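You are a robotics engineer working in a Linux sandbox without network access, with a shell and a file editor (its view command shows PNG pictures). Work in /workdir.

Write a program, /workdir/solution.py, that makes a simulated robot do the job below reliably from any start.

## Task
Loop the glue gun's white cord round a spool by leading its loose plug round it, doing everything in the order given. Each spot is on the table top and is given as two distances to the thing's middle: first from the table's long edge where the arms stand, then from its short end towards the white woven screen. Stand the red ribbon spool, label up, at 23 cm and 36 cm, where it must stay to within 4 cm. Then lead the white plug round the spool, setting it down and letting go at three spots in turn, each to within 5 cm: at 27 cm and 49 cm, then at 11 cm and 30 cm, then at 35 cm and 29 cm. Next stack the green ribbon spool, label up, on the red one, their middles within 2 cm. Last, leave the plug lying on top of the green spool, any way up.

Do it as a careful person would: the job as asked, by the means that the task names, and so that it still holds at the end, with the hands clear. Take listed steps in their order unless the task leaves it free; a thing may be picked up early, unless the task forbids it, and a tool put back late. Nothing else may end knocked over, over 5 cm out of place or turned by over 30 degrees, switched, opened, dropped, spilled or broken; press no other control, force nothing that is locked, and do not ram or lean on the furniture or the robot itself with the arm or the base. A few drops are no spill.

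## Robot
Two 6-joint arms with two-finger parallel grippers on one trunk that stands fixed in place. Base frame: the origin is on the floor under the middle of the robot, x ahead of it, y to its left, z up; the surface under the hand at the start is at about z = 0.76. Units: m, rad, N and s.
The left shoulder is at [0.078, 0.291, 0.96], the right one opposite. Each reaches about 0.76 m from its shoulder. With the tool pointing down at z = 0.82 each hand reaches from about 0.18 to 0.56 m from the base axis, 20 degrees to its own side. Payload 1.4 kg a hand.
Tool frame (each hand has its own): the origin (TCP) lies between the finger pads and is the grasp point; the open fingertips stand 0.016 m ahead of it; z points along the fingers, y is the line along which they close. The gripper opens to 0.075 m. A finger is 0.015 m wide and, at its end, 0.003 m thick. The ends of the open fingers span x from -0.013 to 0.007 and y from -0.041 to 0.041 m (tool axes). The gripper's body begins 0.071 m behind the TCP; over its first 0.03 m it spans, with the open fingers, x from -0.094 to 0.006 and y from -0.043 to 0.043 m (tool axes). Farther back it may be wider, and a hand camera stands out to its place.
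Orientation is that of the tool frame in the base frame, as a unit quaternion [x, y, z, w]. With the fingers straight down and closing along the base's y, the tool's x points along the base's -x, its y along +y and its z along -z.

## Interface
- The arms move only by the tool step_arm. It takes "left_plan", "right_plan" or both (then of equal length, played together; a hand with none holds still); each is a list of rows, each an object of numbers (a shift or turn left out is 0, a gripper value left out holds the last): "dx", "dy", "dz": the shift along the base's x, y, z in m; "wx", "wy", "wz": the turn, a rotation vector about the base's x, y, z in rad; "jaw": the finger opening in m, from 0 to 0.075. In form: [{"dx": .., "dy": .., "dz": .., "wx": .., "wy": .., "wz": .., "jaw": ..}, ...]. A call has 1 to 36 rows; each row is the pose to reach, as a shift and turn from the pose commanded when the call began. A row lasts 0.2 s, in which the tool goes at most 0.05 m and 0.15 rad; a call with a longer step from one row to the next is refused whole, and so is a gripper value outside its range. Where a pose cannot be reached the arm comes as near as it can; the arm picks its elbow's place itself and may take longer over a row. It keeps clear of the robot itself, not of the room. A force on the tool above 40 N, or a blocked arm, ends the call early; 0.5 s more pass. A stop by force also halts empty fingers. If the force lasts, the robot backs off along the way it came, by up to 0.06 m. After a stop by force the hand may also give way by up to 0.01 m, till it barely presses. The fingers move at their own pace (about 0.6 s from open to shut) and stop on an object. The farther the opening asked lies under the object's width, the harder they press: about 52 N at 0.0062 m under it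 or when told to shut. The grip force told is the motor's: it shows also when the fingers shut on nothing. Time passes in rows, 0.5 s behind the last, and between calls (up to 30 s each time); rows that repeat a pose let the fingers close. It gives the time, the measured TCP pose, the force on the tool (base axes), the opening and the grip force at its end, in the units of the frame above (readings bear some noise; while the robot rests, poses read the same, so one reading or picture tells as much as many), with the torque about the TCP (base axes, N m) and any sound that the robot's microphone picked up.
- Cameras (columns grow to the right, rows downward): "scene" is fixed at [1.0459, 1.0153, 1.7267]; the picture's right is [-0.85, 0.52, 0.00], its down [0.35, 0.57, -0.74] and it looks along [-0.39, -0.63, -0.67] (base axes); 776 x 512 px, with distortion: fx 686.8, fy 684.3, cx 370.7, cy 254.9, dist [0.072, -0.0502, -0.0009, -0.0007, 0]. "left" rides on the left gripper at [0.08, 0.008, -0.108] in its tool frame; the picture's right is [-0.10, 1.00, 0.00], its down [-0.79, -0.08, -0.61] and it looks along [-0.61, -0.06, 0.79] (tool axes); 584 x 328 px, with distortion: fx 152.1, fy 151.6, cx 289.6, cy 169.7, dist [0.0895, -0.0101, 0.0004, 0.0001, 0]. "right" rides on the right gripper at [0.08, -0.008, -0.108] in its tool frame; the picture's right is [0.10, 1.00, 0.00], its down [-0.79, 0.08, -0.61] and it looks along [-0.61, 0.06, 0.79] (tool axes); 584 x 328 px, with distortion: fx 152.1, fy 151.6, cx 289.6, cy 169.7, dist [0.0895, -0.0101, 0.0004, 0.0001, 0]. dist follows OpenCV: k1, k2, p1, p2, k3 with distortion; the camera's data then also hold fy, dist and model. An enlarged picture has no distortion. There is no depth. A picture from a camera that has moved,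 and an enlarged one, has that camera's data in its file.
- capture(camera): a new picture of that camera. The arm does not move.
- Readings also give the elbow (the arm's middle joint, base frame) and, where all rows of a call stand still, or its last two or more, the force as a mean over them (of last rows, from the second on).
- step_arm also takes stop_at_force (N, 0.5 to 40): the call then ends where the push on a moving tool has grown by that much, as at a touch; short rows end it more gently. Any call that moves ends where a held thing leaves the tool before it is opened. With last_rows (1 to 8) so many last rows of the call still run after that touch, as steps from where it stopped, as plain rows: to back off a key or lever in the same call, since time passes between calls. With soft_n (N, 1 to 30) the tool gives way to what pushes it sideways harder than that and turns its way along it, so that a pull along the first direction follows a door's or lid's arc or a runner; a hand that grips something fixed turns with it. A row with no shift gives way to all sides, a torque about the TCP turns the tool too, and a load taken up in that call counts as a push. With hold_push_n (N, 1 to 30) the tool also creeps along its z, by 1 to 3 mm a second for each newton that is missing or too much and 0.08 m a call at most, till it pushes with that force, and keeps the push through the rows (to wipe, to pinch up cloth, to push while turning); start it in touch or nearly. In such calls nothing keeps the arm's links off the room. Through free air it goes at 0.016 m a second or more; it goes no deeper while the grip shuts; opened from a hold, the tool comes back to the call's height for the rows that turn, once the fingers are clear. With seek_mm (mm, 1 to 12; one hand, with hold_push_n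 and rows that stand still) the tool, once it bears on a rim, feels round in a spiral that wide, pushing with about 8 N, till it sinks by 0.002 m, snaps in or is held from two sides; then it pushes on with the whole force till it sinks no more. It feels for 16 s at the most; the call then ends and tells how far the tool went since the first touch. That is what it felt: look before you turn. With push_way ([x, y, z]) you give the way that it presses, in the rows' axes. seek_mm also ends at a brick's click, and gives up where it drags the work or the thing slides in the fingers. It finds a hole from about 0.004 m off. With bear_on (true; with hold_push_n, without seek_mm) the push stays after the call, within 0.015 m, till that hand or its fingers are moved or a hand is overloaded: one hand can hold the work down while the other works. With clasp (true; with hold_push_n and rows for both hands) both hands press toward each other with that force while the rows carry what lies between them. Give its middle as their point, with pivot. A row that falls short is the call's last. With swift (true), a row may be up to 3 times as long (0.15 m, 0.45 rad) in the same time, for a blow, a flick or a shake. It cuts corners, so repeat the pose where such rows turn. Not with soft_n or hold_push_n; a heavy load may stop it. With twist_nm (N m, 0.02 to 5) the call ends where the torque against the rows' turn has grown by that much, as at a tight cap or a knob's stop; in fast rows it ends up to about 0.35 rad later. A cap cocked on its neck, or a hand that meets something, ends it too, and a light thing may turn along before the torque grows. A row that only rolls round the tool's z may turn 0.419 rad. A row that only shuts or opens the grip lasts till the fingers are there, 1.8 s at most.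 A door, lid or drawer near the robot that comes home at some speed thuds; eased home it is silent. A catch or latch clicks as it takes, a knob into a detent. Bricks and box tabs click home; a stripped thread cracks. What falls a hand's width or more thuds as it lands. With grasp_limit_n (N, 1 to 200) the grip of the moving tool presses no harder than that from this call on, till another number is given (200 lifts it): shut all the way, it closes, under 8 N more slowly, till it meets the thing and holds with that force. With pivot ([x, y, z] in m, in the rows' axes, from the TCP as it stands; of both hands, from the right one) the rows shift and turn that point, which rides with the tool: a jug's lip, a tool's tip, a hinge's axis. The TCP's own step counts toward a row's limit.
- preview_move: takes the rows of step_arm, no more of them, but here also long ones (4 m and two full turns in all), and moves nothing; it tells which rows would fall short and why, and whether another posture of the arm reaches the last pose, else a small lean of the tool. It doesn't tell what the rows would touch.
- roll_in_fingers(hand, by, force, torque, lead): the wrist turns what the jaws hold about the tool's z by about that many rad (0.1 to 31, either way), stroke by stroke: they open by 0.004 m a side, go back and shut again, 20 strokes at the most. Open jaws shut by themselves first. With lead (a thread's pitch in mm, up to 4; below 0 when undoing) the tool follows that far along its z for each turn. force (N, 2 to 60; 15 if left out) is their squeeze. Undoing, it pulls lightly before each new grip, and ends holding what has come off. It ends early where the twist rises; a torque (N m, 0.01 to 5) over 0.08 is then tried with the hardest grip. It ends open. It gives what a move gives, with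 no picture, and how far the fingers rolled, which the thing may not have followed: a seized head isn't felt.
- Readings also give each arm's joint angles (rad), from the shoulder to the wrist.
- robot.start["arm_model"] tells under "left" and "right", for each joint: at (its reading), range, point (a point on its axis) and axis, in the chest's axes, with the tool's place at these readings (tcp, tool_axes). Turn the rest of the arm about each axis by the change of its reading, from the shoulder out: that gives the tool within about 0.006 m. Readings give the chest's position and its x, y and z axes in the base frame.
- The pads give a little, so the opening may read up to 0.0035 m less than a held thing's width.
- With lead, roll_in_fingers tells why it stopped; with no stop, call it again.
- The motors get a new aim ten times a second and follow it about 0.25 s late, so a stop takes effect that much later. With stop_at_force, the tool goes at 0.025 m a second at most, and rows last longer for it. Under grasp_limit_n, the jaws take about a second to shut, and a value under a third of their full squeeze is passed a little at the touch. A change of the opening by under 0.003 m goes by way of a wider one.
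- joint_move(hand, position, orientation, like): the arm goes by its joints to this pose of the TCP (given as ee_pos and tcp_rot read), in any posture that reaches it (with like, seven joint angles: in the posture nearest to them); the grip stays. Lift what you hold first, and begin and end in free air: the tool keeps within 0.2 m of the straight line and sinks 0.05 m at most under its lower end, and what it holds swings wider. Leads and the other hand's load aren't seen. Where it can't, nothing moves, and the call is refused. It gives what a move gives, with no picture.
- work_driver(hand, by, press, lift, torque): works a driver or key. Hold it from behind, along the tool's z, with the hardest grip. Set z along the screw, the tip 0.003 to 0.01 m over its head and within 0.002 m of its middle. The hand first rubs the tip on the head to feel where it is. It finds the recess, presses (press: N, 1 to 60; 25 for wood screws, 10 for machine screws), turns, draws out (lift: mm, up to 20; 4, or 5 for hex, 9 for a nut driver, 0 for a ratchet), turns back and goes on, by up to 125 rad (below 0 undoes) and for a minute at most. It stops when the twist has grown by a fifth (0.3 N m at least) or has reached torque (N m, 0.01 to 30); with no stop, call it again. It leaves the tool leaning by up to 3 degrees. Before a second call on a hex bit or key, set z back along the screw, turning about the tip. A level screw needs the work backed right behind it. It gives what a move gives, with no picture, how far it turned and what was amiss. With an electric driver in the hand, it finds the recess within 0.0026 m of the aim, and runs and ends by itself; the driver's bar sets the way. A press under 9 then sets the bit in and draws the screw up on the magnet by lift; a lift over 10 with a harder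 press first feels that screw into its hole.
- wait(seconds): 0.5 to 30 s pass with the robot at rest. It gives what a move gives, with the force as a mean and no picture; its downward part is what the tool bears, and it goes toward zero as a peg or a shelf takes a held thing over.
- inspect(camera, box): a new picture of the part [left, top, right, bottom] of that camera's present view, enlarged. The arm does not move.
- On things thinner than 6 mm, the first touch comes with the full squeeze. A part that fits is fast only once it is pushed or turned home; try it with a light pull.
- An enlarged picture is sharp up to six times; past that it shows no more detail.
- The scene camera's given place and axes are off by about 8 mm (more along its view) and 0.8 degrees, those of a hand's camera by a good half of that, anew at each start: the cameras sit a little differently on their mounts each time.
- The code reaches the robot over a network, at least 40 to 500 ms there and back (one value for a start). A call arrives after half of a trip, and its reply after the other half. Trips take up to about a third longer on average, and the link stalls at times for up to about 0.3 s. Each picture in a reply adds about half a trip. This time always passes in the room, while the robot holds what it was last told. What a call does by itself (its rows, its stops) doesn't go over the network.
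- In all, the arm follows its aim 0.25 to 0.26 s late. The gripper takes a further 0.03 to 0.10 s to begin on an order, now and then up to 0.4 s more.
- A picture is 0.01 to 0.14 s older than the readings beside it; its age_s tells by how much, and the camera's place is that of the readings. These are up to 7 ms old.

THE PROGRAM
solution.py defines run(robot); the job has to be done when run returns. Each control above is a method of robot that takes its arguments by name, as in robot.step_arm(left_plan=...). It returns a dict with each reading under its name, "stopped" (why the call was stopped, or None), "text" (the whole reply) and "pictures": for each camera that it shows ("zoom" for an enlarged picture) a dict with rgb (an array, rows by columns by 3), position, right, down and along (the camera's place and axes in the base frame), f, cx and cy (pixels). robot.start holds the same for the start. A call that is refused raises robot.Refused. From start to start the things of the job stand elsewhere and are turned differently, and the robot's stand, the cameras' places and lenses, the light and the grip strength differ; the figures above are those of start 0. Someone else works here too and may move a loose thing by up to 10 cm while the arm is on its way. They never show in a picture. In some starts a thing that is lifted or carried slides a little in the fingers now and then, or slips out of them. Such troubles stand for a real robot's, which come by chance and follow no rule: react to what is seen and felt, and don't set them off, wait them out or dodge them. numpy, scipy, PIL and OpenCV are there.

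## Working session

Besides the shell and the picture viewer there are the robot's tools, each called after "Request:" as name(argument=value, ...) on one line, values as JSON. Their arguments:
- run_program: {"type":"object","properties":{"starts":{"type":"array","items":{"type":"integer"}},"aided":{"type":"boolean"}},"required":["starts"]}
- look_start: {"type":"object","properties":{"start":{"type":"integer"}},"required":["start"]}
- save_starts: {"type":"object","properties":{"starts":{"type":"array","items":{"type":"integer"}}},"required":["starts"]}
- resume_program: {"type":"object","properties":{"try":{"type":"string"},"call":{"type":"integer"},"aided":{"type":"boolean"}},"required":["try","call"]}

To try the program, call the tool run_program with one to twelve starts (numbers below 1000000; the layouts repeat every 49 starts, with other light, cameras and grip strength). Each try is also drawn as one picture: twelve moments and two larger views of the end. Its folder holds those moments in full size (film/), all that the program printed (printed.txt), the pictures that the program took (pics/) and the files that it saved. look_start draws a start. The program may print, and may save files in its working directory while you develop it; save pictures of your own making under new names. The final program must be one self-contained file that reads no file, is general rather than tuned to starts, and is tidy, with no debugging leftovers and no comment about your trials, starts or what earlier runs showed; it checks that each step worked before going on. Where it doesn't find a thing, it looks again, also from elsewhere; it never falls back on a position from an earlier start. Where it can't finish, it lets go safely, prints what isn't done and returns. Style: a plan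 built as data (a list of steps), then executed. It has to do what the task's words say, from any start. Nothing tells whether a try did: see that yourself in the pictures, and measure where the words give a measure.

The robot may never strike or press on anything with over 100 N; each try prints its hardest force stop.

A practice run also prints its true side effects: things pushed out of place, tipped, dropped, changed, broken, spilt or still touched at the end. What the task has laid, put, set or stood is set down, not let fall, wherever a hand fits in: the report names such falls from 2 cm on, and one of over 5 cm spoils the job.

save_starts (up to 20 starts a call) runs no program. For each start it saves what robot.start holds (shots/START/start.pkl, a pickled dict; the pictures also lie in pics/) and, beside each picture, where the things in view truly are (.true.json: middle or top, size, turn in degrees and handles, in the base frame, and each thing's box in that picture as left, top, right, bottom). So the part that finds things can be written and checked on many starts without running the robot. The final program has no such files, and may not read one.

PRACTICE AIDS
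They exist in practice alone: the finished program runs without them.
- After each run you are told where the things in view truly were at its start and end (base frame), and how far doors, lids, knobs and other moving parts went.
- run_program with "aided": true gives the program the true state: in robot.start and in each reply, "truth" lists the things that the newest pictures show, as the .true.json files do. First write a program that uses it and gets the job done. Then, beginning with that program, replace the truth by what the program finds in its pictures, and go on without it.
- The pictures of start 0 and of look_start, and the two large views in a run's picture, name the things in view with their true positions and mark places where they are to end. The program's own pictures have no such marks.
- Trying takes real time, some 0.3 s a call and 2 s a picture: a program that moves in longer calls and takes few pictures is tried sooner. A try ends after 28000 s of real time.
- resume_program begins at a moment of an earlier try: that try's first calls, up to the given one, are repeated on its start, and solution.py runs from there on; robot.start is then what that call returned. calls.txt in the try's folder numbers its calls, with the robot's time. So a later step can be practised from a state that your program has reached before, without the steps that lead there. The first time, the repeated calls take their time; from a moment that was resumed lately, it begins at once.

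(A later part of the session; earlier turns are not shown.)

View /workdir/dev/a.png

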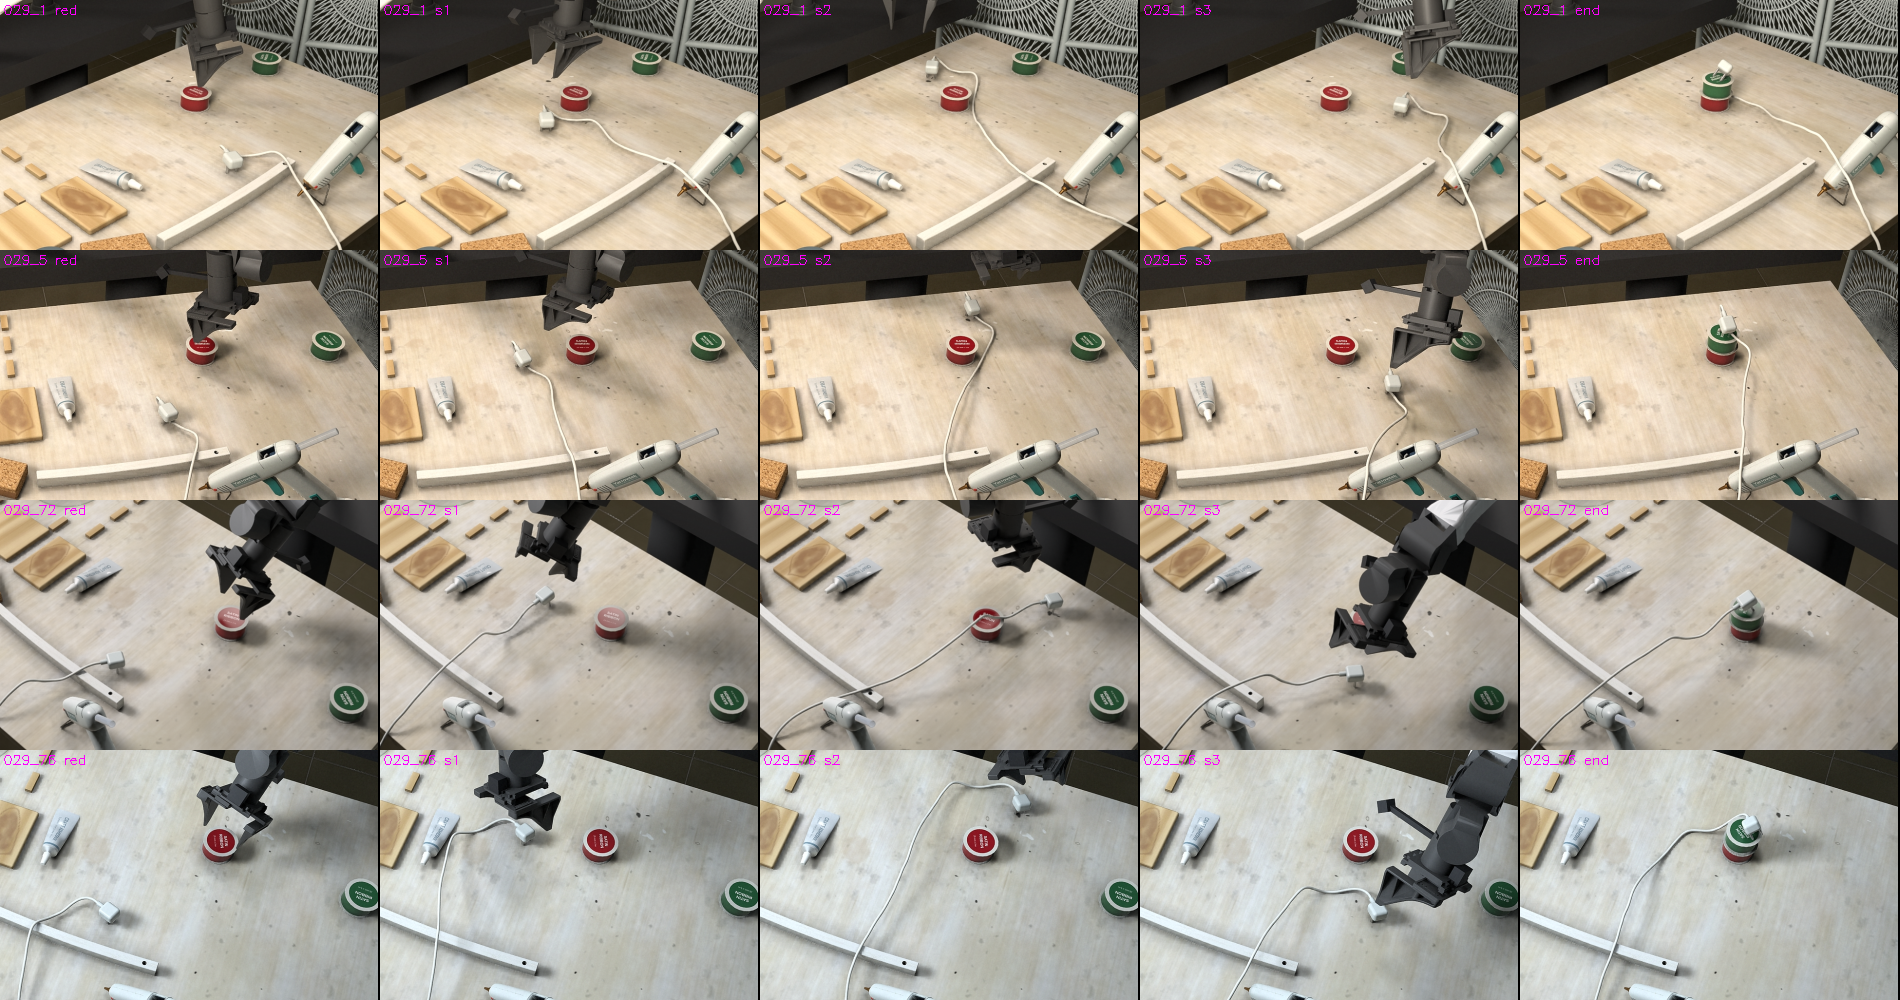

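Request:
run_program(starts=[205,207,209,211,215,217,220,222,224,228])

```text
start 205: the program ran to its end; ended at 513 s after 326 calls; force stops 0; side effects: none; picture: runs/030_start205/film.png
truly, at the start (base frame, m): ribbon spool middle [0.449, -0.139, 0.777], turned 150.0 degrees; craft table far end top [0.5, 0.18, 0.76], turned 0.0 degrees; glue gun plug middle [0.514, -0.052, 0.78], turned 66.0 degrees; craft table top [0.61, -0.55, 0.76], turned 0.0 degrees; ribbon spool middle [0.268, -0.265, 0.777], turned 106.0 degrees; small wooden block middle [0.28, -0.38, 0.765], turned 0.0 degrees; small wooden block middle [0.36, -0.38, 0.765], turned 0.0 degrees; craft adhesive tube middle [0.47, -0.28, 0.771], turned 90.0 degrees; small wooden block middle [0.2, -0.38, 0.765], turned 0.0 degrees; adhesive tube cap middle [0.532, -0.28, 0.779], turned 90.0 degrees; small wooden block middle [0.4, -0.46, 0.765], turned 0.0 degrees; wooden plaque middle [0.5, -0.38, 0.767], turned 0.0 degrees; candle holder middle [0.268, -0.556, 0.822], turned 0.0 degrees; round glass plate middle [0.27, -0.56, 0.762], turned 0.0 degrees; square base board middle [0.495, -0.52, 0.766], turned 0.0 degrees; wooden slat middle [0.673, -0.18, 0.773], turned 90.0 degrees
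truly, at the end (base frame, m): ribbon spool middle [0.387, 0.037, 0.777], turned 173.0 degrees; craft table far end top [0.5, 0.18, 0.76], turned 0.0 degrees; glue gun plug middle [0.376, 0.044, 0.846], turned 25.0 degrees; craft table top [0.61, -0.55, 0.76], turned 0.0 degrees; ribbon spool middle [0.387, 0.037, 0.811], turned 158.0 degrees; candle holder middle [0.268, -0.556, 0.822], turned 0.0 degrees; small wooden block middle [0.2, -0.38, 0.765], turned 0.0 degrees; small wooden block middle [0.28, -0.38, 0.765], turned 0.0 degrees; round glass plate middle [0.27, -0.56, 0.762], turned 0.0 degrees; small wooden block middle [0.36, -0.38, 0.765], turned 0.0 degrees; small wooden block middle [0.4, -0.46, 0.765], turned 0.0 degrees; square base board middle [0.495, -0.52, 0.766], turned 0.0 degrees; wooden plaque middle [0.5, -0.38, 0.767], turned 0.0 degrees; craft adhesive tube middle [0.47, -0.28, 0.771], turned 90.0 degrees; adhesive tube cap middle [0.532, -0.28, 0.779], turned 90.0 degrees; paint brush middle [0.512, -0.65, 0.767], turned -17.0 degrees
truly, parts that move: glue gun stand turns from 0 (shut) to 120 (open) degrees: -0 at the start, -0 to -0 on the way, -0 at the end; glue gun trigger turns from 0 (shut) to 20 (open) degrees: -0 at the start, -0 to -0 on the way, -0 at the end; loaded glue stick slides from 0 (shut) to 134 (open) mm: 0 at the start, 0 to 0 on the way, 0 at the end; front screen wing turns from 0 (shut) to 80 (open) degrees: 0 at the start, 0 to 0 on the way, 0 at the end

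start 207: the program ran to its end; ended at 686 s after 348 calls; force stops 0; side effects: none; picture: runs/030_start207/film.png
truly, at the start (base frame, m): ribbon spool middle [0.509, -0.083, 0.777], turned -88.0 degrees; craft table far end top [0.6, 0.18, 0.76], turned 0.0 degrees; glue gun plug middle [0.611, -0.067, 0.78], turned 5.0 degrees; craft table top [0.71, -0.55, 0.76], turned 0.0 degrees; ribbon spool middle [0.34, -0.191, 0.777], turned -47.0 degrees; small wooden block middle [0.38, -0.38, 0.765], turned 0.0 degrees; small wooden block middle [0.3, -0.38, 0.765], turned 0.0 degrees; small wooden block middle [0.46, -0.38, 0.765], turned 0.0 degrees; craft adhesive tube middle [0.57, -0.28, 0.771], turned 90.0 degrees; adhesive tube cap middle [0.632, -0.28, 0.779], turned 90.0 degrees; wooden plaque middle [0.6, -0.38, 0.767], turned 0.0 degrees; small wooden block middle [0.5, -0.46, 0.765], turned 0.0 degrees; candle holder middle [0.368, -0.556, 0.822], turned 0.0 degrees; round glass plate middle [0.37, -0.56, 0.762], turned 0.0 degrees
truly, at the end (base frame, m): ribbon spool middle [0.465, 0.035, 0.777], turned -74.0 degrees; craft table far end top [0.6, 0.18, 0.76], turned 0.0 degrees; glue gun plug middle [0.47, 0.04, 0.843], turned -28.0 degrees; craft table top [0.71, -0.55, 0.76], turned 0.0 degrees; ribbon spool middle [0.465, 0.034, 0.811], turned 4.0 degrees; candle holder middle [0.368, -0.556, 0.822], turned 0.0 degrees; small wooden block middle [0.3, -0.38, 0.765], turned 0.0 degrees; small wooden block middle [0.38, -0.38, 0.765], turned 0.0 degrees; round glass plate middle [0.37, -0.56, 0.762], turned 0.0 degrees; small wooden block middle [0.46, -0.38, 0.765], turned 0.0 degrees; small wooden block middle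 [0.5, -0.46, 0.765], turned 0.0 degrees; front screen wing middle [0.044, 0.762, 0.847], turned to 0.0 degrees (shut 0.0, open 80.0); square base board middle [0.595, -0.52, 0.766], turned 0.0 degrees
truly, parts that move: front screen wing turns from 0 (shut) to 80 (open) degrees: 0 at the start, 0 to 0 on the way, 0 at the end; loaded glue stick slides from 0 (shut) to 134 (open) mm: 0 at the start, 0 to 0 on the way, 0 at the end; glue gun stand turns from 0 (shut) to 120 (open) degrees: -0 at the start, -0 to -0 on the way, -0 at the end; glue gun trigger turns from 0 (shut) to 20 (open) degrees: -0 at the start, -0 to -0 on the way, -0 at the end

start 209: the program ran to its end; ended at 672 s after 342 calls; force stops 0; side effects: none; picture: runs/030_start209/film.png
truly, at the start (base frame, m): ribbon spool middle [0.535, -0.181, 0.777], turned 155.0 degrees; craft table far end top [0.55, 0.18, 0.76], turned 0.0 degrees; glue gun plug middle [0.6, -0.055, 0.78], turned 53.0 degrees; craft table top [0.66, -0.55, 0.76], turned 0.0 degrees; ribbon spool middle [0.257, -0.219, 0.777], turned 45.0 degrees; small wooden block middle [0.33, -0.38, 0.765], turned 0.0 degrees; small wooden block middle [0.25, -0.38, 0.765], turned 0.0 degrees; small wooden block middle [0.41, -0.38, 0.765], turned 0.0 degrees; craft adhesive tube middle [0.52, -0.28, 0.771], turned 90.0 degrees; small wooden block middle [0.45, -0.46, 0.765], turned 0.0 degrees; adhesive tube cap middle [0.582, -0.28, 0.779], turned 90.0 degrees; candle holder middle [0.318, -0.556, 0.822], turned 0.0 degrees; wooden plaque middle [0.55, -0.38, 0.767], turned 0.0 degrees; round glass plate middle [0.32, -0.56, 0.762], turned 0.0 degrees; square base board middle [0.545, -0.52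, 0.766], turned 0.0 degrees
truly, at the end (base frame, m): ribbon spool middle [0.426, 0.037, 0.777], turned -177.0 degrees; craft table far end top [0.55, 0.18, 0.76], turned 0.0 degrees; glue gun plug middle [0.426, 0.041, 0.846], turned 8.0 degrees; craft table top [0.66, -0.55, 0.76], turned 0.0 degrees; ribbon spool middle [0.425, 0.036, 0.811], turned 81.0 degrees; candle holder middle [0.318, -0.556, 0.822], turned 0.0 degrees; small wooden block middle [0.25, -0.38, 0.765], turned 0.0 degrees; small wooden block middle [0.33, -0.38, 0.765], turned 0.0 degrees; round glass plate middle [0.32, -0.56, 0.762], turned 0.0 degrees; small wooden block middle [0.41, -0.38, 0.765], turned 0.0 degrees; small wooden block middle [0.45, -0.46, 0.765], turned 0.0 degrees; front screen wing middle [-0.006, 0.762, 0.847], turned to 0.0 degrees (shut 0.0, open 80.0); square base board middle [0.545, -0.52, 0.766], turned 0.0 degrees; wooden plaque middle [0.55, -0.38, 0.767], turned 0.0 degrees; craft adhesive tube middle [0.52, -0.28, 0.771], turned 90.0 degrees
truly, parts that move: front screen wing turns from 0 (shut) to 80 (open) degrees: 0 at the start, 0 to 0 on the way, 0 at the end; glue gun stand turns from 0 (shut) to 120 (open) degrees: -0 at the start, -0 to -0 on the way, -0 at the end; glue gun trigger turns from 0 (shut) to 20 (open) degrees: -0 at the start, -0 to -0 on the way, -0 at the end; loaded glue stick slides from 0 (shut) to 134 (open) mm: 0 at the start, 0 to 0 on the way, 0 at the end

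start 211: the program ran to its end; ended at 830 s after 473 calls; force stops 0; side effects: none; picture: runs/030_start211/film.png
truly, at the start (base frame, m): ribbon spool middle [0.484, -0.072, 0.777], turned 31.0 degrees; craft table far end top [0.55, 0.23, 0.76], turned 0.0 degrees; glue gun plug middle [0.658, -0.046, 0.78], turned 23.0 degrees; craft table top [0.66, -0.5, 0.76], turned 0.0 degrees; ribbon spool middle [0.316, -0.135, 0.777], turned 176.0 degrees; small wooden block middle [0.33, -0.33, 0.765], turned 0.0 degrees; small wooden block middle [0.25, -0.33, 0.765], turned 0.0 degrees; small wooden block middle [0.41, -0.33, 0.765], turned 0.0 degrees; craft adhesive tube middle [0.52, -0.23, 0.771], turned 90.0 degrees; adhesive tube cap middle [0.582, -0.23, 0.779], turned 90.0 degrees; small wooden block middle [0.45, -0.41, 0.765], turned 0.0 degrees; wooden plaque middle [0.55, -0.33, 0.767], turned 0.0 degrees; candle holder middle [0.318, -0.506, 0.822], turned 0.0 degrees; round glass plate middle [0.32, -0.51, 0.762], turned 0.0 degrees
truly, at the end (base frame, m): ribbon spool middle [0.429, 0.107, 0.777], turned 51.0 degrees; craft table far end top [0.55, 0.23, 0.76], turned 0.0 degrees; glue gun plug middle [0.439, 0.099, 0.847], turned 10.0 degrees; craft table top [0.66, -0.5, 0.76], turned 0.0 degrees; ribbon spool middle [0.434, 0.104, 0.811], turned -157.0 degrees; candle holder middle [0.318, -0.506, 0.822], turned 0.0 degrees; round glass plate middle [0.32, -0.51, 0.762], turned 0.0 degrees; small wooden block middle [0.25, -0.33, 0.765], turned 0.0 degrees; small wooden block middle [0.33, -0.33, 0.765], turned 0.0 degrees; small wooden block middle [0.41, -0.33, 0.765], turned 0.0 degrees; small wooden block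 middle [0.45, -0.41, 0.765], turned 0.0 degrees; square base board middle [0.545, -0.47, 0.766], turned 0.0 degrees; wooden plaque middle [0.55, -0.33, 0.767], turned 0.0 degrees; wooden slat middle [0.237, -0.82, 0.773], turned 90.0 degrees; wooden slat middle [0.286, -0.82, 0.773], turned 90.0 degrees; craft adhesive tube middle [0.52, -0.23, 0.771], turned 90.0 degrees
truly, parts that move: glue gun stand turns from 0 (shut) to 120 (open) degrees: -0 at the start, -0 to -0 on the way, -0 at the end; glue gun trigger turns from 0 (shut) to 20 (open) degrees: -0 at the start, -0 to -0 on the way, -0 at the end; loaded glue stick slides from 0 (shut) to 134 (open) mm: 0 at the start, 0 to 0 on the way, 0 at the end

start 215: the program ran to its end; ended at 620 s after 349 calls; force stops 0; side effects: none; picture: runs/030_start215/film.png
truly, at the start (base frame, m): ribbon spool middle [0.507, -0.085, 0.777], turned -106.0 degrees; craft table far end top [0.55, 0.23, 0.76], turned 0.0 degrees; glue gun plug middle [0.63, -0.003, 0.78], turned 81.0 degrees; craft table top [0.66, -0.5, 0.76], turned 0.0 degrees; ribbon spool middle [0.274, -0.197, 0.777], turned -119.0 degrees; small wooden block middle [0.33, -0.33, 0.765], turned 0.0 degrees; small wooden block middle [0.25, -0.33, 0.765], turned 0.0 degrees; small wooden block middle [0.41, -0.33, 0.765], turned 0.0 degrees; craft adhesive tube middle [0.52, -0.23, 0.771], turned 90.0 degrees; adhesive tube cap middle [0.582, -0.23, 0.779], turned 90.0 degrees; wooden plaque middle [0.55, -0.33, 0.767], turned 0.0 degrees; small wooden block middle [0.45, -0.41, 0.765], turned 0.0 degrees; candle holder middle [0.318, -0.506, 0.822], turned 0.0 degrees; round glass plate middle [0.32, -0.51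, 0.762], turned 0.0 degrees
truly, at the end (base frame, m): ribbon spool middle [0.432, 0.084, 0.777], turned -89.0 degrees; craft table far end top [0.55, 0.23, 0.76], turned 0.0 degrees; glue gun plug middle [0.456, 0.075, 0.845], turned 78.0 degrees; craft table top [0.66, -0.5, 0.76], turned 0.0 degrees; ribbon spool middle [0.436, 0.083, 0.811], turned -82.0 degrees; candle holder middle [0.318, -0.506, 0.822], turned 0.0 degrees; round glass plate middle [0.32, -0.51, 0.762], turned 0.0 degrees; small wooden block middle [0.25, -0.33, 0.765], turned 0.0 degrees; small wooden block middle [0.33, -0.33, 0.765], turned 0.0 degrees; small wooden block middle [0.41, -0.33, 0.765], turned 0.0 degrees; small wooden block middle [0.45, -0.41, 0.765], turned 0.0 degrees; square base board middle [0.545, -0.47, 0.766], turned 0.0 degrees; wooden plaque middle [0.55, -0.33, 0.767], turned 0.0 degrees; wooden slat middle [0.237, -0.82, 0.773], turned 90.0 degrees; wooden slat middle [0.286, -0.82, 0.773], turned 90.0 degrees; craft adhesive tube middle [0.52, -0.23, 0.771], turned 90.0 degrees
truly, parts that move: glue gun stand turns from 0 (shut) to 120 (open) degrees: -0 at the start, -0 to -0 on the way, -0 at the end; glue gun trigger turns from 0 (shut) to 20 (open) degrees: -0 at the start, -0 to -0 on the way, -0 at the end; loaded glue stick slides from 0 (shut) to 134 (open) mm: 0 at the start, 0 to 0 on the way, 0 at the end; glue gun switch slides from 0 (shut) to 9 (open) mm: 9 at the start, 9 to 9 on the way, 9 at the end

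start 217: the program ran to its end; ended at 713 s after 368 calls; force stops 0; side effects: none; picture: runs/030_start217/film.png
truly, at the start (base frame, m): ribbon spool middle [0.504, -0.05, 0.777], turned 53.0 degrees; craft table far end top [0.55, 0.23, 0.76], turned 0.0 degrees; glue gun plug middle [0.595, -0.018, 0.78], turned -50.0 degrees; craft table top [0.66, -0.5, 0.76], turned 0.0 degrees; ribbon spool middle [0.293, -0.094, 0.777], turned -22.0 degrees; small wooden block middle [0.33, -0.33, 0.765], turned 0.0 degrees; small wooden block middle [0.25, -0.33, 0.765], turned 0.0 degrees; small wooden block middle [0.41, -0.33, 0.765], turned 0.0 degrees; craft adhesive tube middle [0.52, -0.23, 0.771], turned 90.0 degrees; adhesive tube cap middle [0.582, -0.23, 0.779], turned 90.0 degrees; small wooden block middle [0.45, -0.41, 0.765], turned 0.0 degrees; wooden plaque middle [0.55, -0.33, 0.767], turned 0.0 degrees; candle holder middle [0.318, -0.506, 0.822], turned 0.0 degrees; round glass plate middle [0.32, -0.51, 0.762], turned 0.0 degrees
truly, at the end (base frame, m): ribbon spool middle [0.418, 0.077, 0.777], turned 65.0 degrees; craft table far end top [0.55, 0.23, 0.76], turned 0.0 degrees; glue gun plug middle [0.419, 0.084, 0.842], turned -52.0 degrees; craft table top [0.66, -0.5, 0.76], turned 0.0 degrees; ribbon spool middle [0.409, 0.07, 0.811], turned -6.0 degrees; candle holder middle [0.318, -0.506, 0.822], turned 0.0 degrees; round glass plate middle [0.32, -0.51, 0.762], turned 0.0 degrees; small wooden block middle [0.25, -0.33, 0.765], turned 0.0 degrees; small wooden block middle [0.33, -0.33, 0.765], turned 0.0 degrees; small wooden block middle [0.41, -0.33, 0.765], turned 0.0 degrees; small wooden block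 middle [0.45, -0.41, 0.765], turned 0.0 degrees; square base board middle [0.545, -0.47, 0.766], turned 0.0 degrees; wooden plaque middle [0.55, -0.33, 0.767], turned 0.0 degrees; wooden slat middle [0.237, -0.82, 0.773], turned 90.0 degrees; craft adhesive tube middle [0.52, -0.23, 0.771], turned 90.0 degrees; wooden slat middle [0.286, -0.82, 0.773], turned 90.0 degrees
truly, parts that move: loaded glue stick slides from 0 (shut) to 134 (open) mm: 0 at the start, 0 to 0 on the way, 0 at the end; glue gun stand turns from 0 (shut) to 120 (open) degrees: -0 at the start, -0 to -0 on the way, -0 at the end; glue gun trigger turns from 0 (shut) to 20 (open) degrees: -0 at the start, -0 to -0 on the way, -0 at the end

start 220: the program ran to its end; ended at 573 s after 334 calls; force stops 0; side effects: none; picture: runs/030_start220/film.png
truly, at the start (base frame, m): ribbon spool middle [0.414, -0.104, 0.777], turned -71.0 degrees; craft table far end top [0.5, 0.18, 0.76], turned 0.0 degrees; glue gun plug middle [0.499, -0.08, 0.78], turned -51.0 degrees; craft table top [0.61, -0.55, 0.76], turned 0.0 degrees; ribbon spool middle [0.319, -0.243, 0.777], turned -24.0 degrees; craft adhesive tube middle [0.47, -0.28, 0.771], turned 90.0 degrees; adhesive tube cap middle [0.532, -0.28, 0.779], turned 90.0 degrees; small wooden block middle [0.36, -0.38, 0.765], turned 0.0 degrees; small wooden block middle [0.28, -0.38, 0.765], turned 0.0 degrees; wooden plaque middle [0.5, -0.38, 0.767], turned 0.0 degrees; small wooden block middle [0.2, -0.38, 0.765], turned 0.0 degrees; small wooden block middle [0.4, -0.46, 0.765], turned 0.0 degrees; wooden slat middle [0.673, -0.18, 0.773], turned 90.0 degrees; square base board middle [0.495, -0.52, 0.766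], turned 0.0 degrees; candle holder middle [0.268, -0.556, 0.822], turned 0.0 degrees; sanding block middle [0.648, -0.435, 0.775], turned 64.0 degrees
truly, at the end (base frame, m): ribbon spool middle [0.385, 0.039, 0.777], turned -55.0 degrees; craft table far end top [0.5, 0.18, 0.76], turned 0.0 degrees; glue gun plug middle [0.391, 0.053, 0.844], turned -60.0 degrees; craft table top [0.61, -0.55, 0.76], turned 0.0 degrees; ribbon spool middle [0.382, 0.042, 0.811], turned 21.0 degrees; candle holder middle [0.268, -0.556, 0.822], turned 0.0 degrees; small wooden block middle [0.2, -0.38, 0.765], turned 0.0 degrees; small wooden block middle [0.28, -0.38, 0.765], turned 0.0 degrees; round glass plate middle [0.27, -0.56, 0.762], turned 0.0 degrees; small wooden block middle [0.36, -0.38, 0.765], turned 0.0 degrees; small wooden block middle [0.4, -0.46, 0.765], turned 0.0 degrees; square base board middle [0.495, -0.52, 0.766], turned 0.0 degrees; wooden plaque middle [0.5, -0.38, 0.767], turned 0.0 degrees; craft adhesive tube middle [0.47, -0.28, 0.771], turned 90.0 degrees; adhesive tube cap middle [0.532, -0.28, 0.779], turned 90.0 degrees; paint brush middle [0.512, -0.65, 0.767], turned -17.0 degrees
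truly, parts that move: glue gun stand turns from 0 (shut) to 120 (open) degrees: -0 at the start, -0 to -0 on the way, -0 at the end; glue gun trigger turns from 0 (shut) to 20 (open) degrees: -0 at the start, -0 to -0 on the way, -0 at the end; loaded glue stick slides from 0 (shut) to 134 (open) mm: 0 at the start, 0 to 0 on the way, 0 at the end; glue gun switch slides from 0 (shut) to 9 (open) mm: 9 at the start, 9 to 9 on the way, 9 at the end; front screen wing turns from 0 (shut) to 80 (open) degrees: 0 at the start, 0 to 0 on the way, 0 at the end

start 222: the program ran to its end; ended at 751 s after 383 calls; force stops 0; side effects: none; picture: runs/030_start222/film.png
truly, at the start (base frame, m): ribbon spool middle [0.551, -0.029, 0.777], turned 155.0 degrees; craft table far end top [0.55, 0.28, 0.76], turned 0.0 degrees; glue gun plug middle [0.648, 0.004, 0.78], turned -36.0 degrees; craft table top [0.66, -0.45, 0.76], turned 0.0 degrees; ribbon spool middle [0.371, -0.059, 0.777], turned 78.0 degrees; candle holder middle [0.318, -0.456, 0.822], turned 0.0 degrees; round glass plate middle [0.32, -0.46, 0.762], turned 0.0 degrees; small wooden block middle [0.45, -0.36, 0.765], turned 0.0 degrees; small wooden block middle [0.33, -0.28, 0.765], turned 0.0 degrees; square base board middle [0.545, -0.42, 0.766], turned 0.0 degrees; small wooden block middle [0.41, -0.28, 0.765], turned 0.0 degrees; paint brush middle [0.562, -0.55, 0.767], turned -17.0 degrees; small wooden block middle [0.25, -0.28, 0.765], turned 0.0 degrees; stir stick middle [0.538, -0.628, 0.761], turned 14.0 degrees; wooden slat middle [0.337, -0.77, 0.773], turned 90.0 degrees; wooden slat middle [0.286, -0.77, 0.773], turned 90.0 degrees
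truly, at the end (base frame, m): ribbon spool middle [0.429, 0.125, 0.777], turned 174.0 degrees; craft table far end top [0.55, 0.28, 0.76], turned 0.0 degrees; glue gun plug middle [0.427, 0.118, 0.847], turned -44.0 degrees; craft table top [0.66, -0.45, 0.76], turned 0.0 degrees; ribbon spool middle [0.435, 0.125, 0.811], turned 68.0 degrees; candle holder middle [0.318, -0.456, 0.822], turned 0.0 degrees; round glass plate middle [0.32, -0.46, 0.762], turned 0.0 degrees; small wooden block middle [0.25, -0.28, 0.765], turned 0.0 degrees; small wooden block middle [0.33, -0.28, 0.765], turned 0.0 degrees; small wooden block middle [0.45, -0.36, 0.765], turned 0.0 degrees; small wooden block middle [0.41, -0.28, 0.765], turned 0.0 degrees; wooden slat middle [0.237, -0.77, 0.773], turned 90.0 degrees; square base board middle [0.545, -0.42, 0.766], turned 0.0 degrees; wooden slat middle [0.286, -0.77, 0.773], turned 90.0 degrees; wooden slat middle [0.337, -0.77, 0.773], turned 90.0 degrees; paint brush middle [0.562, -0.55, 0.767], turned -17.0 degrees
truly, parts that move: glue gun stand turns from 0 (shut) to 120 (open) degrees: -0 at the start, -0 to -0 on the way, -0 at the end; glue gun trigger turns from 0 (shut) to 20 (open) degrees: -0 at the start, -0 to -0 on the way, -0 at the end; loaded glue stick slides from 0 (shut) to 134 (open) mm: 0 at the start, 0 to 0 on the way, 0 at the end; glue gun switch slides from 0 (shut) to 9 (open) mm: 9 at the start, 9 to 9 on the way, 9 at the end

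start 224: the program ran to its end; ended at 567 s after 337 calls; force stops 0; side effects: none; picture: runs/030_start224/film.png
truly, at the start (base frame, m): ribbon spool middle [0.515, -0.092, 0.777], turned 104.0 degrees; craft table far end top [0.6, 0.23, 0.76], turned 0.0 degrees; glue gun plug middle [0.663, -0.013, 0.78], turned 166.0 degrees; craft table top [0.71, -0.5, 0.76], turned 0.0 degrees; ribbon spool middle [0.408, -0.154, 0.777], turned -139.0 degrees; small wooden block middle [0.38, -0.33, 0.765], turned 0.0 degrees; small wooden block middle [0.3, -0.33, 0.765], turned 0.0 degrees; small wooden block middle [0.46, -0.33, 0.765], turned 0.0 degrees; craft adhesive tube middle [0.57, -0.23, 0.771], turned 90.0 degrees; adhesive tube cap middle [0.632, -0.23, 0.779], turned 90.0 degrees; small wooden block middle [0.5, -0.41, 0.765], turned 0.0 degrees; wooden plaque middle [0.6, -0.33, 0.767], turned 0.0 degrees; candle holder middle [0.368, -0.506, 0.822], turned 0.0 degrees; round glass plate middle [0.37, -0.51, 0.762], turned 0.0 degrees; square base board middle [0.595, -0.47, 0.766], turned 0.0 degrees
truly, at the end (base frame, m): ribbon spool middle [0.479, 0.091, 0.777], turned 121.0 degrees; craft table far end top [0.6, 0.23, 0.76], turned 0.0 degrees; glue gun plug middle [0.474, 0.086, 0.843], turned 165.0 degrees; craft table top [0.71, -0.5, 0.76], turned 0.0 degrees; ribbon spool middle [0.481, 0.092, 0.811], turned -107.0 degrees; candle holder middle [0.368, -0.506, 0.822], turned 0.0 degrees; small wooden block middle [0.3, -0.33, 0.765], turned 0.0 degrees; round glass plate middle [0.37, -0.51, 0.762], turned 0.0 degrees; small wooden block middle [0.38, -0.33, 0.765], turned 0.0 degrees; small wooden block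 middle [0.46, -0.33, 0.765], turned 0.0 degrees; small wooden block middle [0.5, -0.41, 0.765], turned 0.0 degrees; front screen wing middle [0.044, 0.812, 0.847], turned to 0.0 degrees (shut 0.0, open 80.0); wooden slat middle [0.287, -0.82, 0.773], turned 90.0 degrees; square base board middle [0.595, -0.47, 0.766], turned 0.0 degrees; wooden slat middle [0.336, -0.82, 0.773], turned 90.0 degrees
truly, parts that move: front screen wing turns from 0 (shut) to 80 (open) degrees: 0 at the start, 0 to 0 on the way, 0 at the end; glue gun stand turns from 0 (shut) to 120 (open) degrees: -0 at the start, -0 to -0 on the way, -0 at the end; glue gun trigger turns from 0 (shut) to 20 (open) degrees: -0 at the start, -0 to -0 on the way, -0 at the end; loaded glue stick slides from 0 (shut) to 134 (open) mm: 0 at the start, 0 to 0 on the way, 0 at the end

start 228: the program ran to its end; ended at 552 s after 338 calls; force stops 0; side effects: none; picture: runs/030_start228/film.png
truly, at the start (base frame, m): ribbon spool middle [0.427, -0.145, 0.777], turned 130.0 degrees; craft table far end top [0.5, 0.18, 0.76], turned 0.0 degrees; glue gun plug middle [0.61, -0.101, 0.78], turned 14.0 degrees; craft table top [0.61, -0.55, 0.76], turned 0.0 degrees; ribbon spool middle [0.239, -0.192, 0.777], turned -72.0 degrees; craft adhesive tube middle [0.47, -0.28, 0.771], turned 90.0 degrees; small wooden block middle [0.28, -0.38, 0.765], turned 0.0 degrees; small wooden block middle [0.36, -0.38, 0.765], turned 0.0 degrees; small wooden block middle [0.2, -0.38, 0.765], turned 0.0 degrees; adhesive tube cap middle [0.532, -0.28, 0.779], turned 90.0 degrees; wooden plaque middle [0.5, -0.38, 0.767], turned 0.0 degrees; small wooden block middle [0.4, -0.46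, 0.765], turned 0.0 degrees; candle holder middle [0.268, -0.556, 0.822], turned 0.0 degrees; round glass plate middle [0.27, -0.56, 0.762], turned 0.0 degrees; square base board middle [0.495, -0.52, 0.766], turned 0.0 degrees; wooden slat middle [0.673, -0.18, 0.773], turned 90.0 degrees
truly, at the end (base frame, m): ribbon spool middle [0.373, 0.048, 0.777], turned 154.0 degrees; craft table far end top [0.5, 0.18, 0.76], turned 0.0 degrees; glue gun plug middle [0.36, 0.06, 0.843], turned -15.0 degrees; craft table top [0.61, -0.55, 0.76], turned 0.0 degrees; ribbon spool middle [0.372, 0.048, 0.811], turned -40.0 degrees; candle holder middle [0.268, -0.556, 0.822], turned 0.0 degrees; small wooden block middle [0.2, -0.38, 0.765], turned 0.0 degrees; small wooden block middle [0.28, -0.38, 0.765], turned 0.0 degrees; round glass plate middle [0.27, -0.56, 0.762], turned 0.0 degrees; small wooden block middle [0.36, -0.38, 0.765], turned 0.0 degrees; small wooden block middle [0.4, -0.46, 0.765], turned 0.0 degrees; square base board middle [0.495, -0.52, 0.766], turned 0.0 degrees; wooden plaque middle [0.5, -0.38, 0.767], turned 0.0 degrees; craft adhesive tube middle [0.47, -0.28, 0.771], turned 90.0 degrees; adhesive tube cap middle [0.532, -0.28, 0.779], turned 90.0 degrees; paint brush middle [0.512, -0.65, 0.767], turned -17.0 degrees
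truly, parts that move: glue gun stand turns from 0 (shut) to 120 (open) degrees: -0 at the start, -0 to -0 on the way, -0 at the end; glue gun trigger turns from 0 (shut) to 20 (open) degrees: -0 at the start, -0 to -0 on the way, -0 at the end; loaded glue stick slides from 0 (shut) to 134 (open) mm: 0 at the start, 0 to 0 on the way, 0 at the end; glue gun switch slides from 0 (shut) to 9 (open) mm: 9 at the start, 9 to 9 on the way, 9 at the end; front screen wing turns from 0 (shut) to 80 (open) degrees: 0 at the start, 0 to 0 on the way, 0 at the end
```

```bash
cd /workdir && cp solution.py solution_v30.py && cat runs/030*/printed.txt | head; ls runs/030_start205 runs/030_start205/film; ls runs/030_start205/pics | wc -l; head -3 runs/030_start205/calls.txt; ls runs | head -12; sed -n '/^PLAN/,/^]/p' src_v20/e_job.py; ls sur | head
```

```text
runs/030_start205:
calls.txt
film
film.png
pics
printed.txt
solution.py

runs/030_start205/film:
00_0s.png
01_23s.png
02_51s.png
03_74s.png
04_99s.png
05_129s.png
06_176s.png
07_220s.png
08_278s.png
09_352s.png
10_436s.png
11_513s.png
128
1 2.2 s step_arm
2 3.2 s step_arm
3 6.0 s step_arm
018_start11
018_start13
018_start44
018_start45
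018_start48
018_start6
019_start0
020_start0
020_start10
021_start0
021_start10
021_start12
cmp.py
fit.py
fit2.out
fit2.py
fit3.log
fit3.py
grid.py
model.py
p2.py
p3.py
```

```bash
cd /workdir && ls -la sur; cat sur/model.py; tail -5 sur/fit2.out sur/fit3.log; cat sur/p3.py | head -70
```

```text
total 92
drwxr-xr-x  2 agent agent 4096 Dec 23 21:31 .
drwxr-xr-x 13 agent agent 4096 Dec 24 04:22 ..
-rw-r--r--  1 agent agent 1344 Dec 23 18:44 cmp.py
-rw-r--r--  1 agent agent 2173 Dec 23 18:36 fit.py
-rw-r--r--  1 agent agent  887 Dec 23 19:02 fit2.out
-rw-r--r--  1 agent agent 2429 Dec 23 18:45 fit2.py
-rw-r--r--  1 agent agent 2032 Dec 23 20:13 fit3.log
-rw-r--r--  1 agent agent 2743 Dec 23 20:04 fit3.py
-rw-r--r--  1 agent agent  606 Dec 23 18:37 grid.py
-rw-r--r--  1 agent agent 8486 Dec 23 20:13 model.py
-rw-r--r--  1 agent agent 1989 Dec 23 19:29 p2.py
-rw-r--r--  1 agent agent 1340 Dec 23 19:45 p3.py
-rw-r--r--  1 agent agent 1501 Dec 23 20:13 p4.py
-rw-r--r--  1 agent agent  468 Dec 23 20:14 p5.py
-rw-r--r--  1 agent agent 2238 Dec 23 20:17 p6.py
-rw-r--r--  1 agent agent 2161 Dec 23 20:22 p7.py
-rw-r--r--  1 agent agent 1222 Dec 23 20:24 p8.py
-rw-r--r--  1 agent agent 1599 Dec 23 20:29 p9.py
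-rw-r--r--  1 agent agent 2044 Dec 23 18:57 pol.py
-rw-r--r--  1 agent agent  649 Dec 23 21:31 q1.py
-rw-r--r--  1 agent agent  313 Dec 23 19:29 t.py
"""Own rough model of cord, plug and spools. Frame: red spool's goal is the origin, table top z=0."""
import numpy as np, mujoco, cv2
from scipy.spatial.transform import Rotation as R
from scipy.interpolate import CubicSpline
P0=dict(EI=1.9e-3,w=0.03,mp=0.03,ms=0.016,mu=0.35,muc=0.7,mus=0.5,damp=0.15,seg=0.036,pin=0.0095,length=1.12)
def rest_curve(px,py,yaw,deep):
    c=np.radians(yaw+90); d=np.array([np.cos(c),np.sin(c),0]); P=np.array([px,py,0.03])
    e=P+0.03*d; k=e+0.04*d-[0,0,0.004]
    h=abs((np.degrees(c)+180)%360-180)
    ys=k[1]+0.02*d[1]-0.01
    pts=[e,e+0.02*d,k]
    if h>100:
        s=np.sign(d[1]) or 1
        pts+=[[k[0]+0.012,k[1]+s*0.025*min(1,(180-h)/40),0.008]]
        pts+=[[0.5*(k[0]+0.293)+0.02,k[1]+s*0.035*min(1,(180-h)/40),0.004]]
    elif k[0]<0.2: pts+=[[0.5*(k[0]+0.293),0.5*(k[1]+ys)+0.01*d[1],0.008]]
    ye=min(ys-0.04,-0.17)
    if k[0]<0.27: pts+=[[0.293,ys,0.031]]
    pts+=[[0.39,min(0.5*(ys+ye),-0.135),0.018],[0.475,ye,0.004],[0.515,ye+0.01,-0.06],[0.52,ye+0.06,-0.75*deep],[0.52,-0.02,-deep],[0.515,0.105,-0.62*deep],[0.497,0.165,-0.03],[0.46,0.15,0.01],[0.43,0.11,0.016]]
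    pts=np.array(pts,float); t=np.r_[0,np.cumsum(np.linalg.norm(np.diff(pts,axis=0),axis=1))]
    q=CubicSpline(t,pts)(np.linspace(0,t[-1],600)); return P,q
class Sim:
    def __init__(s,px,py,yaw,red=(0,0),green=(-0.1,-0.2),**kw):
        p=s.p={**P0,**kw}
        for dp in np.arange(0.1,0.4,0.005):
            P,q=rest_curve(px,py,yaw,dp)
            if np.linalg.norm(np.diff(q,axis=0),axis=1).sum()>p['length']: break
        L=np.r_[0,np.cumsum(np.linalg.norm(np.diff(q,axis=0),axis=1))]; s.L=L[-1]
        n=int(round(L[-1]/p['seg'])); q=np.stack([np.interp(np.linspace(0,L[-1],n+1),L,q[:,i]) for i in range(3)],1)[::-1]; l=L[-1]/n
        f=lambda v:' '.join('%.6f'%x for x in v); k=p['EI']/l
        x=''
        for i in range(n):
            x+=f'<body name="c{i}" pos="{f(q[i]-(q[i-1] if i else 0))}"><joint type="ball" stiffness="{k}" damping="{k*p["damp"]}" armature="2e-6"/><geom type="capsule" size="0.0025" fromto="0 0 0 {f(q[i+1]-q[i])}" mass="{p["w"]*l}" priority="2" friction="{p["muc"]}" contype="2" conaffinity="1"/>'
        x+=f'''<body name="plug" pos="{f(P-q[n-1])}" euler="0 0 {yaw}"><geom type="box" size="0.014 0.016 0.010" mass="{p['mp']*0.9}"/>
        <geom type="box" size="0.0015 0.0015 0.0095" pos="{p['pin']} 0 -0.0205" mass="{p['mp']*0.05}"/><geom type="box" size="0.0015 0.0015 0.0095" pos="-{p['pin']} 0 -0.0205" mass="{p['mp']*0.05}"/>
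        <geom type="capsule" size="0.004" fromto="0 0.017 0 0 0.028 0" mass="0.0005" contype="2" conaffinity="1"/></body>'''+'</body>'*n
        sp=lambda nm,c:f'''<body name="{nm}" pos="{c[0]} {c[1]} 0.017"><freejoint/><geom type="cylinder" size="0.031 0.015" mass="{p['ms']*0.8}"/><geom type="cylinder" priority="1" friction="{p['mus']}" size="0.035 0.001" pos="0 0 0.016" mass="{p['ms']*0.1}"/><geom type="cylinder" priority="1" friction="{p['mus']}" size="0.035 0.001" pos="0 0 -0.016" mass="{p['ms']*0.1}"/></body>'''
        xml=f'''<mujoco><option timestep="0.004" integrator="implicitfast" cone="elliptic" impratio="10"><flag multiccd="enable"/></option><default><geom friction="{p['mu']} 0.005 0.0001" solref="0.01 1" solimp="0.95 0.99 0.001"/></default><worldbody>
        <geom type="box" size="0.35 0.8 0.015" pos="0.12 -0.44 -0.015"/><geom type="box" size="0.0125 0.18 0.013" pos="0.293 -0.22 0.013"/>
        <geom type="capsule" size="0.002" fromto="0.345 -0.085 0.002 0.375 -0.06 0.05"/><geom type="capsule" size="0.002" fromto="0.395 -0.098 0.002 0.375 -0.06 0.05"/><geom type="capsule" size="0.002" fromto="0.395 -0.098 0.002 0.345 -0.085 0.002"/>
        <geom type="capsule" size="0.012" fromto="0.365 -0.1 0.045 0.395 0.0 0.13"/><geom type="capsule" size="0.013" fromto="0.39 0 0.1 0.42 0.075 0.02"/>
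        {x}{sp('red',red)}{sp('green',green)}<body name="hand" mocap="true"/><body name="hold" mocap="true"/><body name="finger" mocap="true" pos="0 0 1"><geom type="capsule" size="0.006" fromto="0 0 -0.01 0 0 0.1" contype="0" conaffinity="2" priority="3" friction="0.8"/></body></worldbody>
        <equality><weld body1="hand" body2="plug" active="false" solref="0.01 1" solimp="0.999 0.9999 0.001" relpose="0 0 0 1 0 0 0" torquescale="1"/>{"".join(f'<weld name="w{i}" body1="hand" body2="c{i}" active="false" solref="0.01 1" solimp="0.999 0.9999 0.001" relpose="0 0 0 1 0 0 0" torquescale="1"/>' for i in range(n))}<weld name="hold" body1="hold" body2="red" active="false" relpose="0 0 0 1 0 0 0" solref="0.01 1" torquescale="0.1"/></equality></mujoco>'''
        s.m=mujoco.MjModel.from_xml_string(xml); s.d=mujoco.MjData(s.m); s.n=n; s.frames=[]; s.maxred=0; s.red0=np.array(red); s.run(1.5)
    def run(s,t):
        for _ in range(max(1,int(t/0.04))): mujoco.mj_step(s.m,s.d,10)
        s.maxred=max(s.maxred,np.linalg.norm(s.pos('red')[:2]-s.red0))
    def pos(s,n='plug'): return s.d.body(n).xpos.copy()
    def rot(s,n='plug'): return s.d.body(n).xmat.reshape(3,3).copy()
    def state(s):
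        r=s.rot(); return s.pos(),np.degrees(np.arctan2(-r[0,1],r[1,1])),np.degrees(np.arccos(np.clip(r[2,2],-1,1)))
    def cord(s): return np.array([s.pos(f'c{i}') for i in range(s.n)]+[s.pos()])
    def grab(s): s.d.mocap_pos[0]=s.pos(); s.d.mocap_quat[0]=s.d.body('plug').xquat; s.d.eq_active[0]=1
    def hold(s,on): s.d.mocap_pos[1]=s.pos('red'); s.d.mocap_quat[1]=s.d.body('red').xquat; s.d.eq_active[s.n+1]=on; s.run(0.04 if on else 1.5)
    def move(s,pos,turn=0,rotvec=None,v=0.1):
        p0=s.d.mocap_pos[0].copy(); r0=R.from_quat(s.d.mocap_quat[0],scalar_first=True); rv=np.radians([0,0,turn]) if rotvec is None else np.array(rotvec)
        n=int(max(np.linalg.norm(pos-p0)/v,np.linalg.norm(rv)/0.7)/0.04)+1
        for a in np.linspace(0,1,n+1)[1:]:
            s.d.mocap_pos[0]=p0+a*(pos-p0); s.d.mocap_quat[0]=(R.from_rotvec(a*rv)*r0).as_quat(scalar_first=True); s.run(0.04)
    def grabcord(s,x):
        c=s.cord(); i=int(np.argmin(abs(c[:-1,0]-x)+(c[:-1,2]<-0.002))); s.d.mocap_pos[0]=c[i]; s.d.mocap_quat[0]=s.d.body(f'c{i}').xquat; s.d.eq_active[1+i]=1; return (s.n-i)*s.L/s.n+0.03
    def drop(s): s.run(0.5); s.d.eq_active[:s.n+1]=0; s.run(2.0)
    def sweep(s,pts,v=0.1):
        s.d.mocap_pos[2]=[*pts[0],0]
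        for a,b in zip(pts,pts[1:]):
            a,b=np.array(a),np.array(b)
            for t in np.linspace(0,1,int(np.linalg.norm(b-a)/v/0.008)+2): s.d.mocap_pos[2][:2]=a+t*(b-a); mujoco.mj_step(s.m,s.d,2)
        s.run(0.2)
    def unsweep(s):
        for z in np.linspace(0,0.12,15): s.d.mocap_pos[2][2]=z; s.run(0.04)
        s.d.mocap_pos[2]=[0,0,1]; s.run(0.5)
    def height(s):
        pts=np.array([[x*0.014,y*0.016,z*0.01] for x in(-1,1) for y in(-1,1) for z in(-1,1)]+[[x*0.011,y*0.0015,-0.03] for x in(-1,1) for y in(-1,1)]+[[0,0.03,0]])
        return -(pts@s.rot().T)[:,2].min()
    def release(s,level=0.0):
        s.move(np.r_[s.d.mocap_pos[0][:2],level+s.height()+0.0003]); s.run(1.0); s.d.eq_active[0]=0; s.run(2.5)
    def put(s,n,pos):
        a=s.m.jnt_qposadr[s.m.body(n).jntadr[0]]; s.d.qpos[a:a+7]=[*pos,1,0,0,0]; s.run(1.0)
    def winding(s):
        c=s.cord()[:,:2]-s.pos('red')[:2]; c=c[np.linalg.norm(c,axis=1)>0.036]; a=np.unwrap(np.arctan2(c[:,1],c[:,0])); return np.degrees(a[-1]-a[0])
    def snap(s,tag=''):
        im=np.full((200,230,3),255,np.uint8); T=lambda p:(int(80+p[0]*280),int(75-p[1]*280))
        cv2.rectangle(im,T((-0.23,0.36)),T((0.47,-0.4)),(200,200,200),1); cv2.rectangle(im,T((0.28,-0.04)),T((0.305,-0.4)),(150,150,150),1); cv2.line(im,T((0.37,-0.09)),T((0.42,0.1)),(150,150,150),3)
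        for g in((0.04,-0.13),(-0.12,0.06),(0.12,0.07),): cv2.circle(im,T(g),14,(225,225,225),1)
        cv2.circle(im,T((0,0)),1,(0,0,0),-1); cv2.circle(im,T(s.pos('red')),10,(0,0,220),1); cv2.circle(im,T(s.pos('green')),10,(0,160,0),1)
        c=s.cord()
        for a,b in zip(c,c[1:]):
            z=(a[2]+b[2])/2; cv2.line(im,T(a),T(b),(180,180,180) if z<-0.003 else (0,0,0) if z<0.006 else (255,80,0) if z<0.034 else (200,0,255),2)
        r=s.rot(); P=s.pos(); cv2.circle(im,T(P),4,(0,120,255),-1); cv2.line(im,T(P),T(P-0.04*r[:,2]),(0,0,0),1)
        cv2.putText(im,f'{tag} t{s.state()[2]:.0f} z{P[2]*1000:.0f}',(2,12),0,0.42,(0,0,0),1); s.frames.append(im)
def save(rows,out='/workdir/dev/a.png',scale=1.0):
    n=max(map(len,rows)); im=np.vstack([np.hstack(r+[r[0]*0]*(n-len(r))) for r in rows]); cv2.imwrite(out,cv2.resize(im,None,fx=scale,fy=scale,interpolation=cv2.INTER_AREA))
from p2 import *
def draw(s,o):
    l=s.grabcord(o['x']); t0=0; r0=0
    for x,y,z,t,roll in o['D']:
        ax=np.array([np.cos(np.radians(t)),np.sin(np.radians(t)),0])
        s.move(np.array([x,y,z]),rotvec=(R.from_rotvec(ax*np.radians(roll-r0))*R.from_rotvec([0,0,np.radians(t-t0)])).as_rotvec()); t0,r0=t,roll
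    s.drop(); return l
def fd(a):
    h,kw,o=a; s=start(h,kw); L=[f'{h:4d}']
    if callable(o): o=o(h)
    red=lambda:f'red{s.maxred*100:.1f}'
    go(s,o['P1']); l=draw(s,o); L+=[f'l{l:.2f}',red(),f'L{Lfree(s):.2f}']; s.snap(f'h{h}')
    r=go(s,o['P2']); L+=['|',err(s,S2),f'r{r:.0f}',red()]; s.snap()
    r=go(s,o['P3']); L+=['|',err(s,S3),f'r{r:.0f}',red(),f'w{s.winding():.0f}']; s.snap()
    s.put('green',s.pos('red')+[0,0,0.0345]); g=s.pos('green')[:2]; p=s.pos()
    r=go(s,[[p[0],p[1],o['t4'][0],0.085],[g[0]-0.02,g[1]-0.03,o['t4'][1],0.085],[g[0],g[1],o['t4'][2],0.085]],level=0.068); L+=['|',ontop(s),f'r{r:.0f}',red(),f'w{s.winding():.0f}']; s.snap()
    return L,s.frames
if __name__=='__main__':
    o=dict(P1=[[-0.08,-0.15,0],[-0.18,-0.1,-10],[-0.17,-0.08,-10]],x=0.12,D=[[0.02,-0.22,0.02,-35,0],[-0.1,-0.29,0.015,-70,0],[-0.12,-0.24,0.008,-70,0]],
       P2=[[-0.16,0.08,-30],[-0.13,0.06,-25]],P3=[[-0.1,0.13,-40],[-0.02,0.16,-75],[0.11,0.09,-90],[0.1,0.09,-75]],t4=[-10,-50,-30])
    test(fd,{},o,scale=0.8)tail: option used in invalid context -- 5
```

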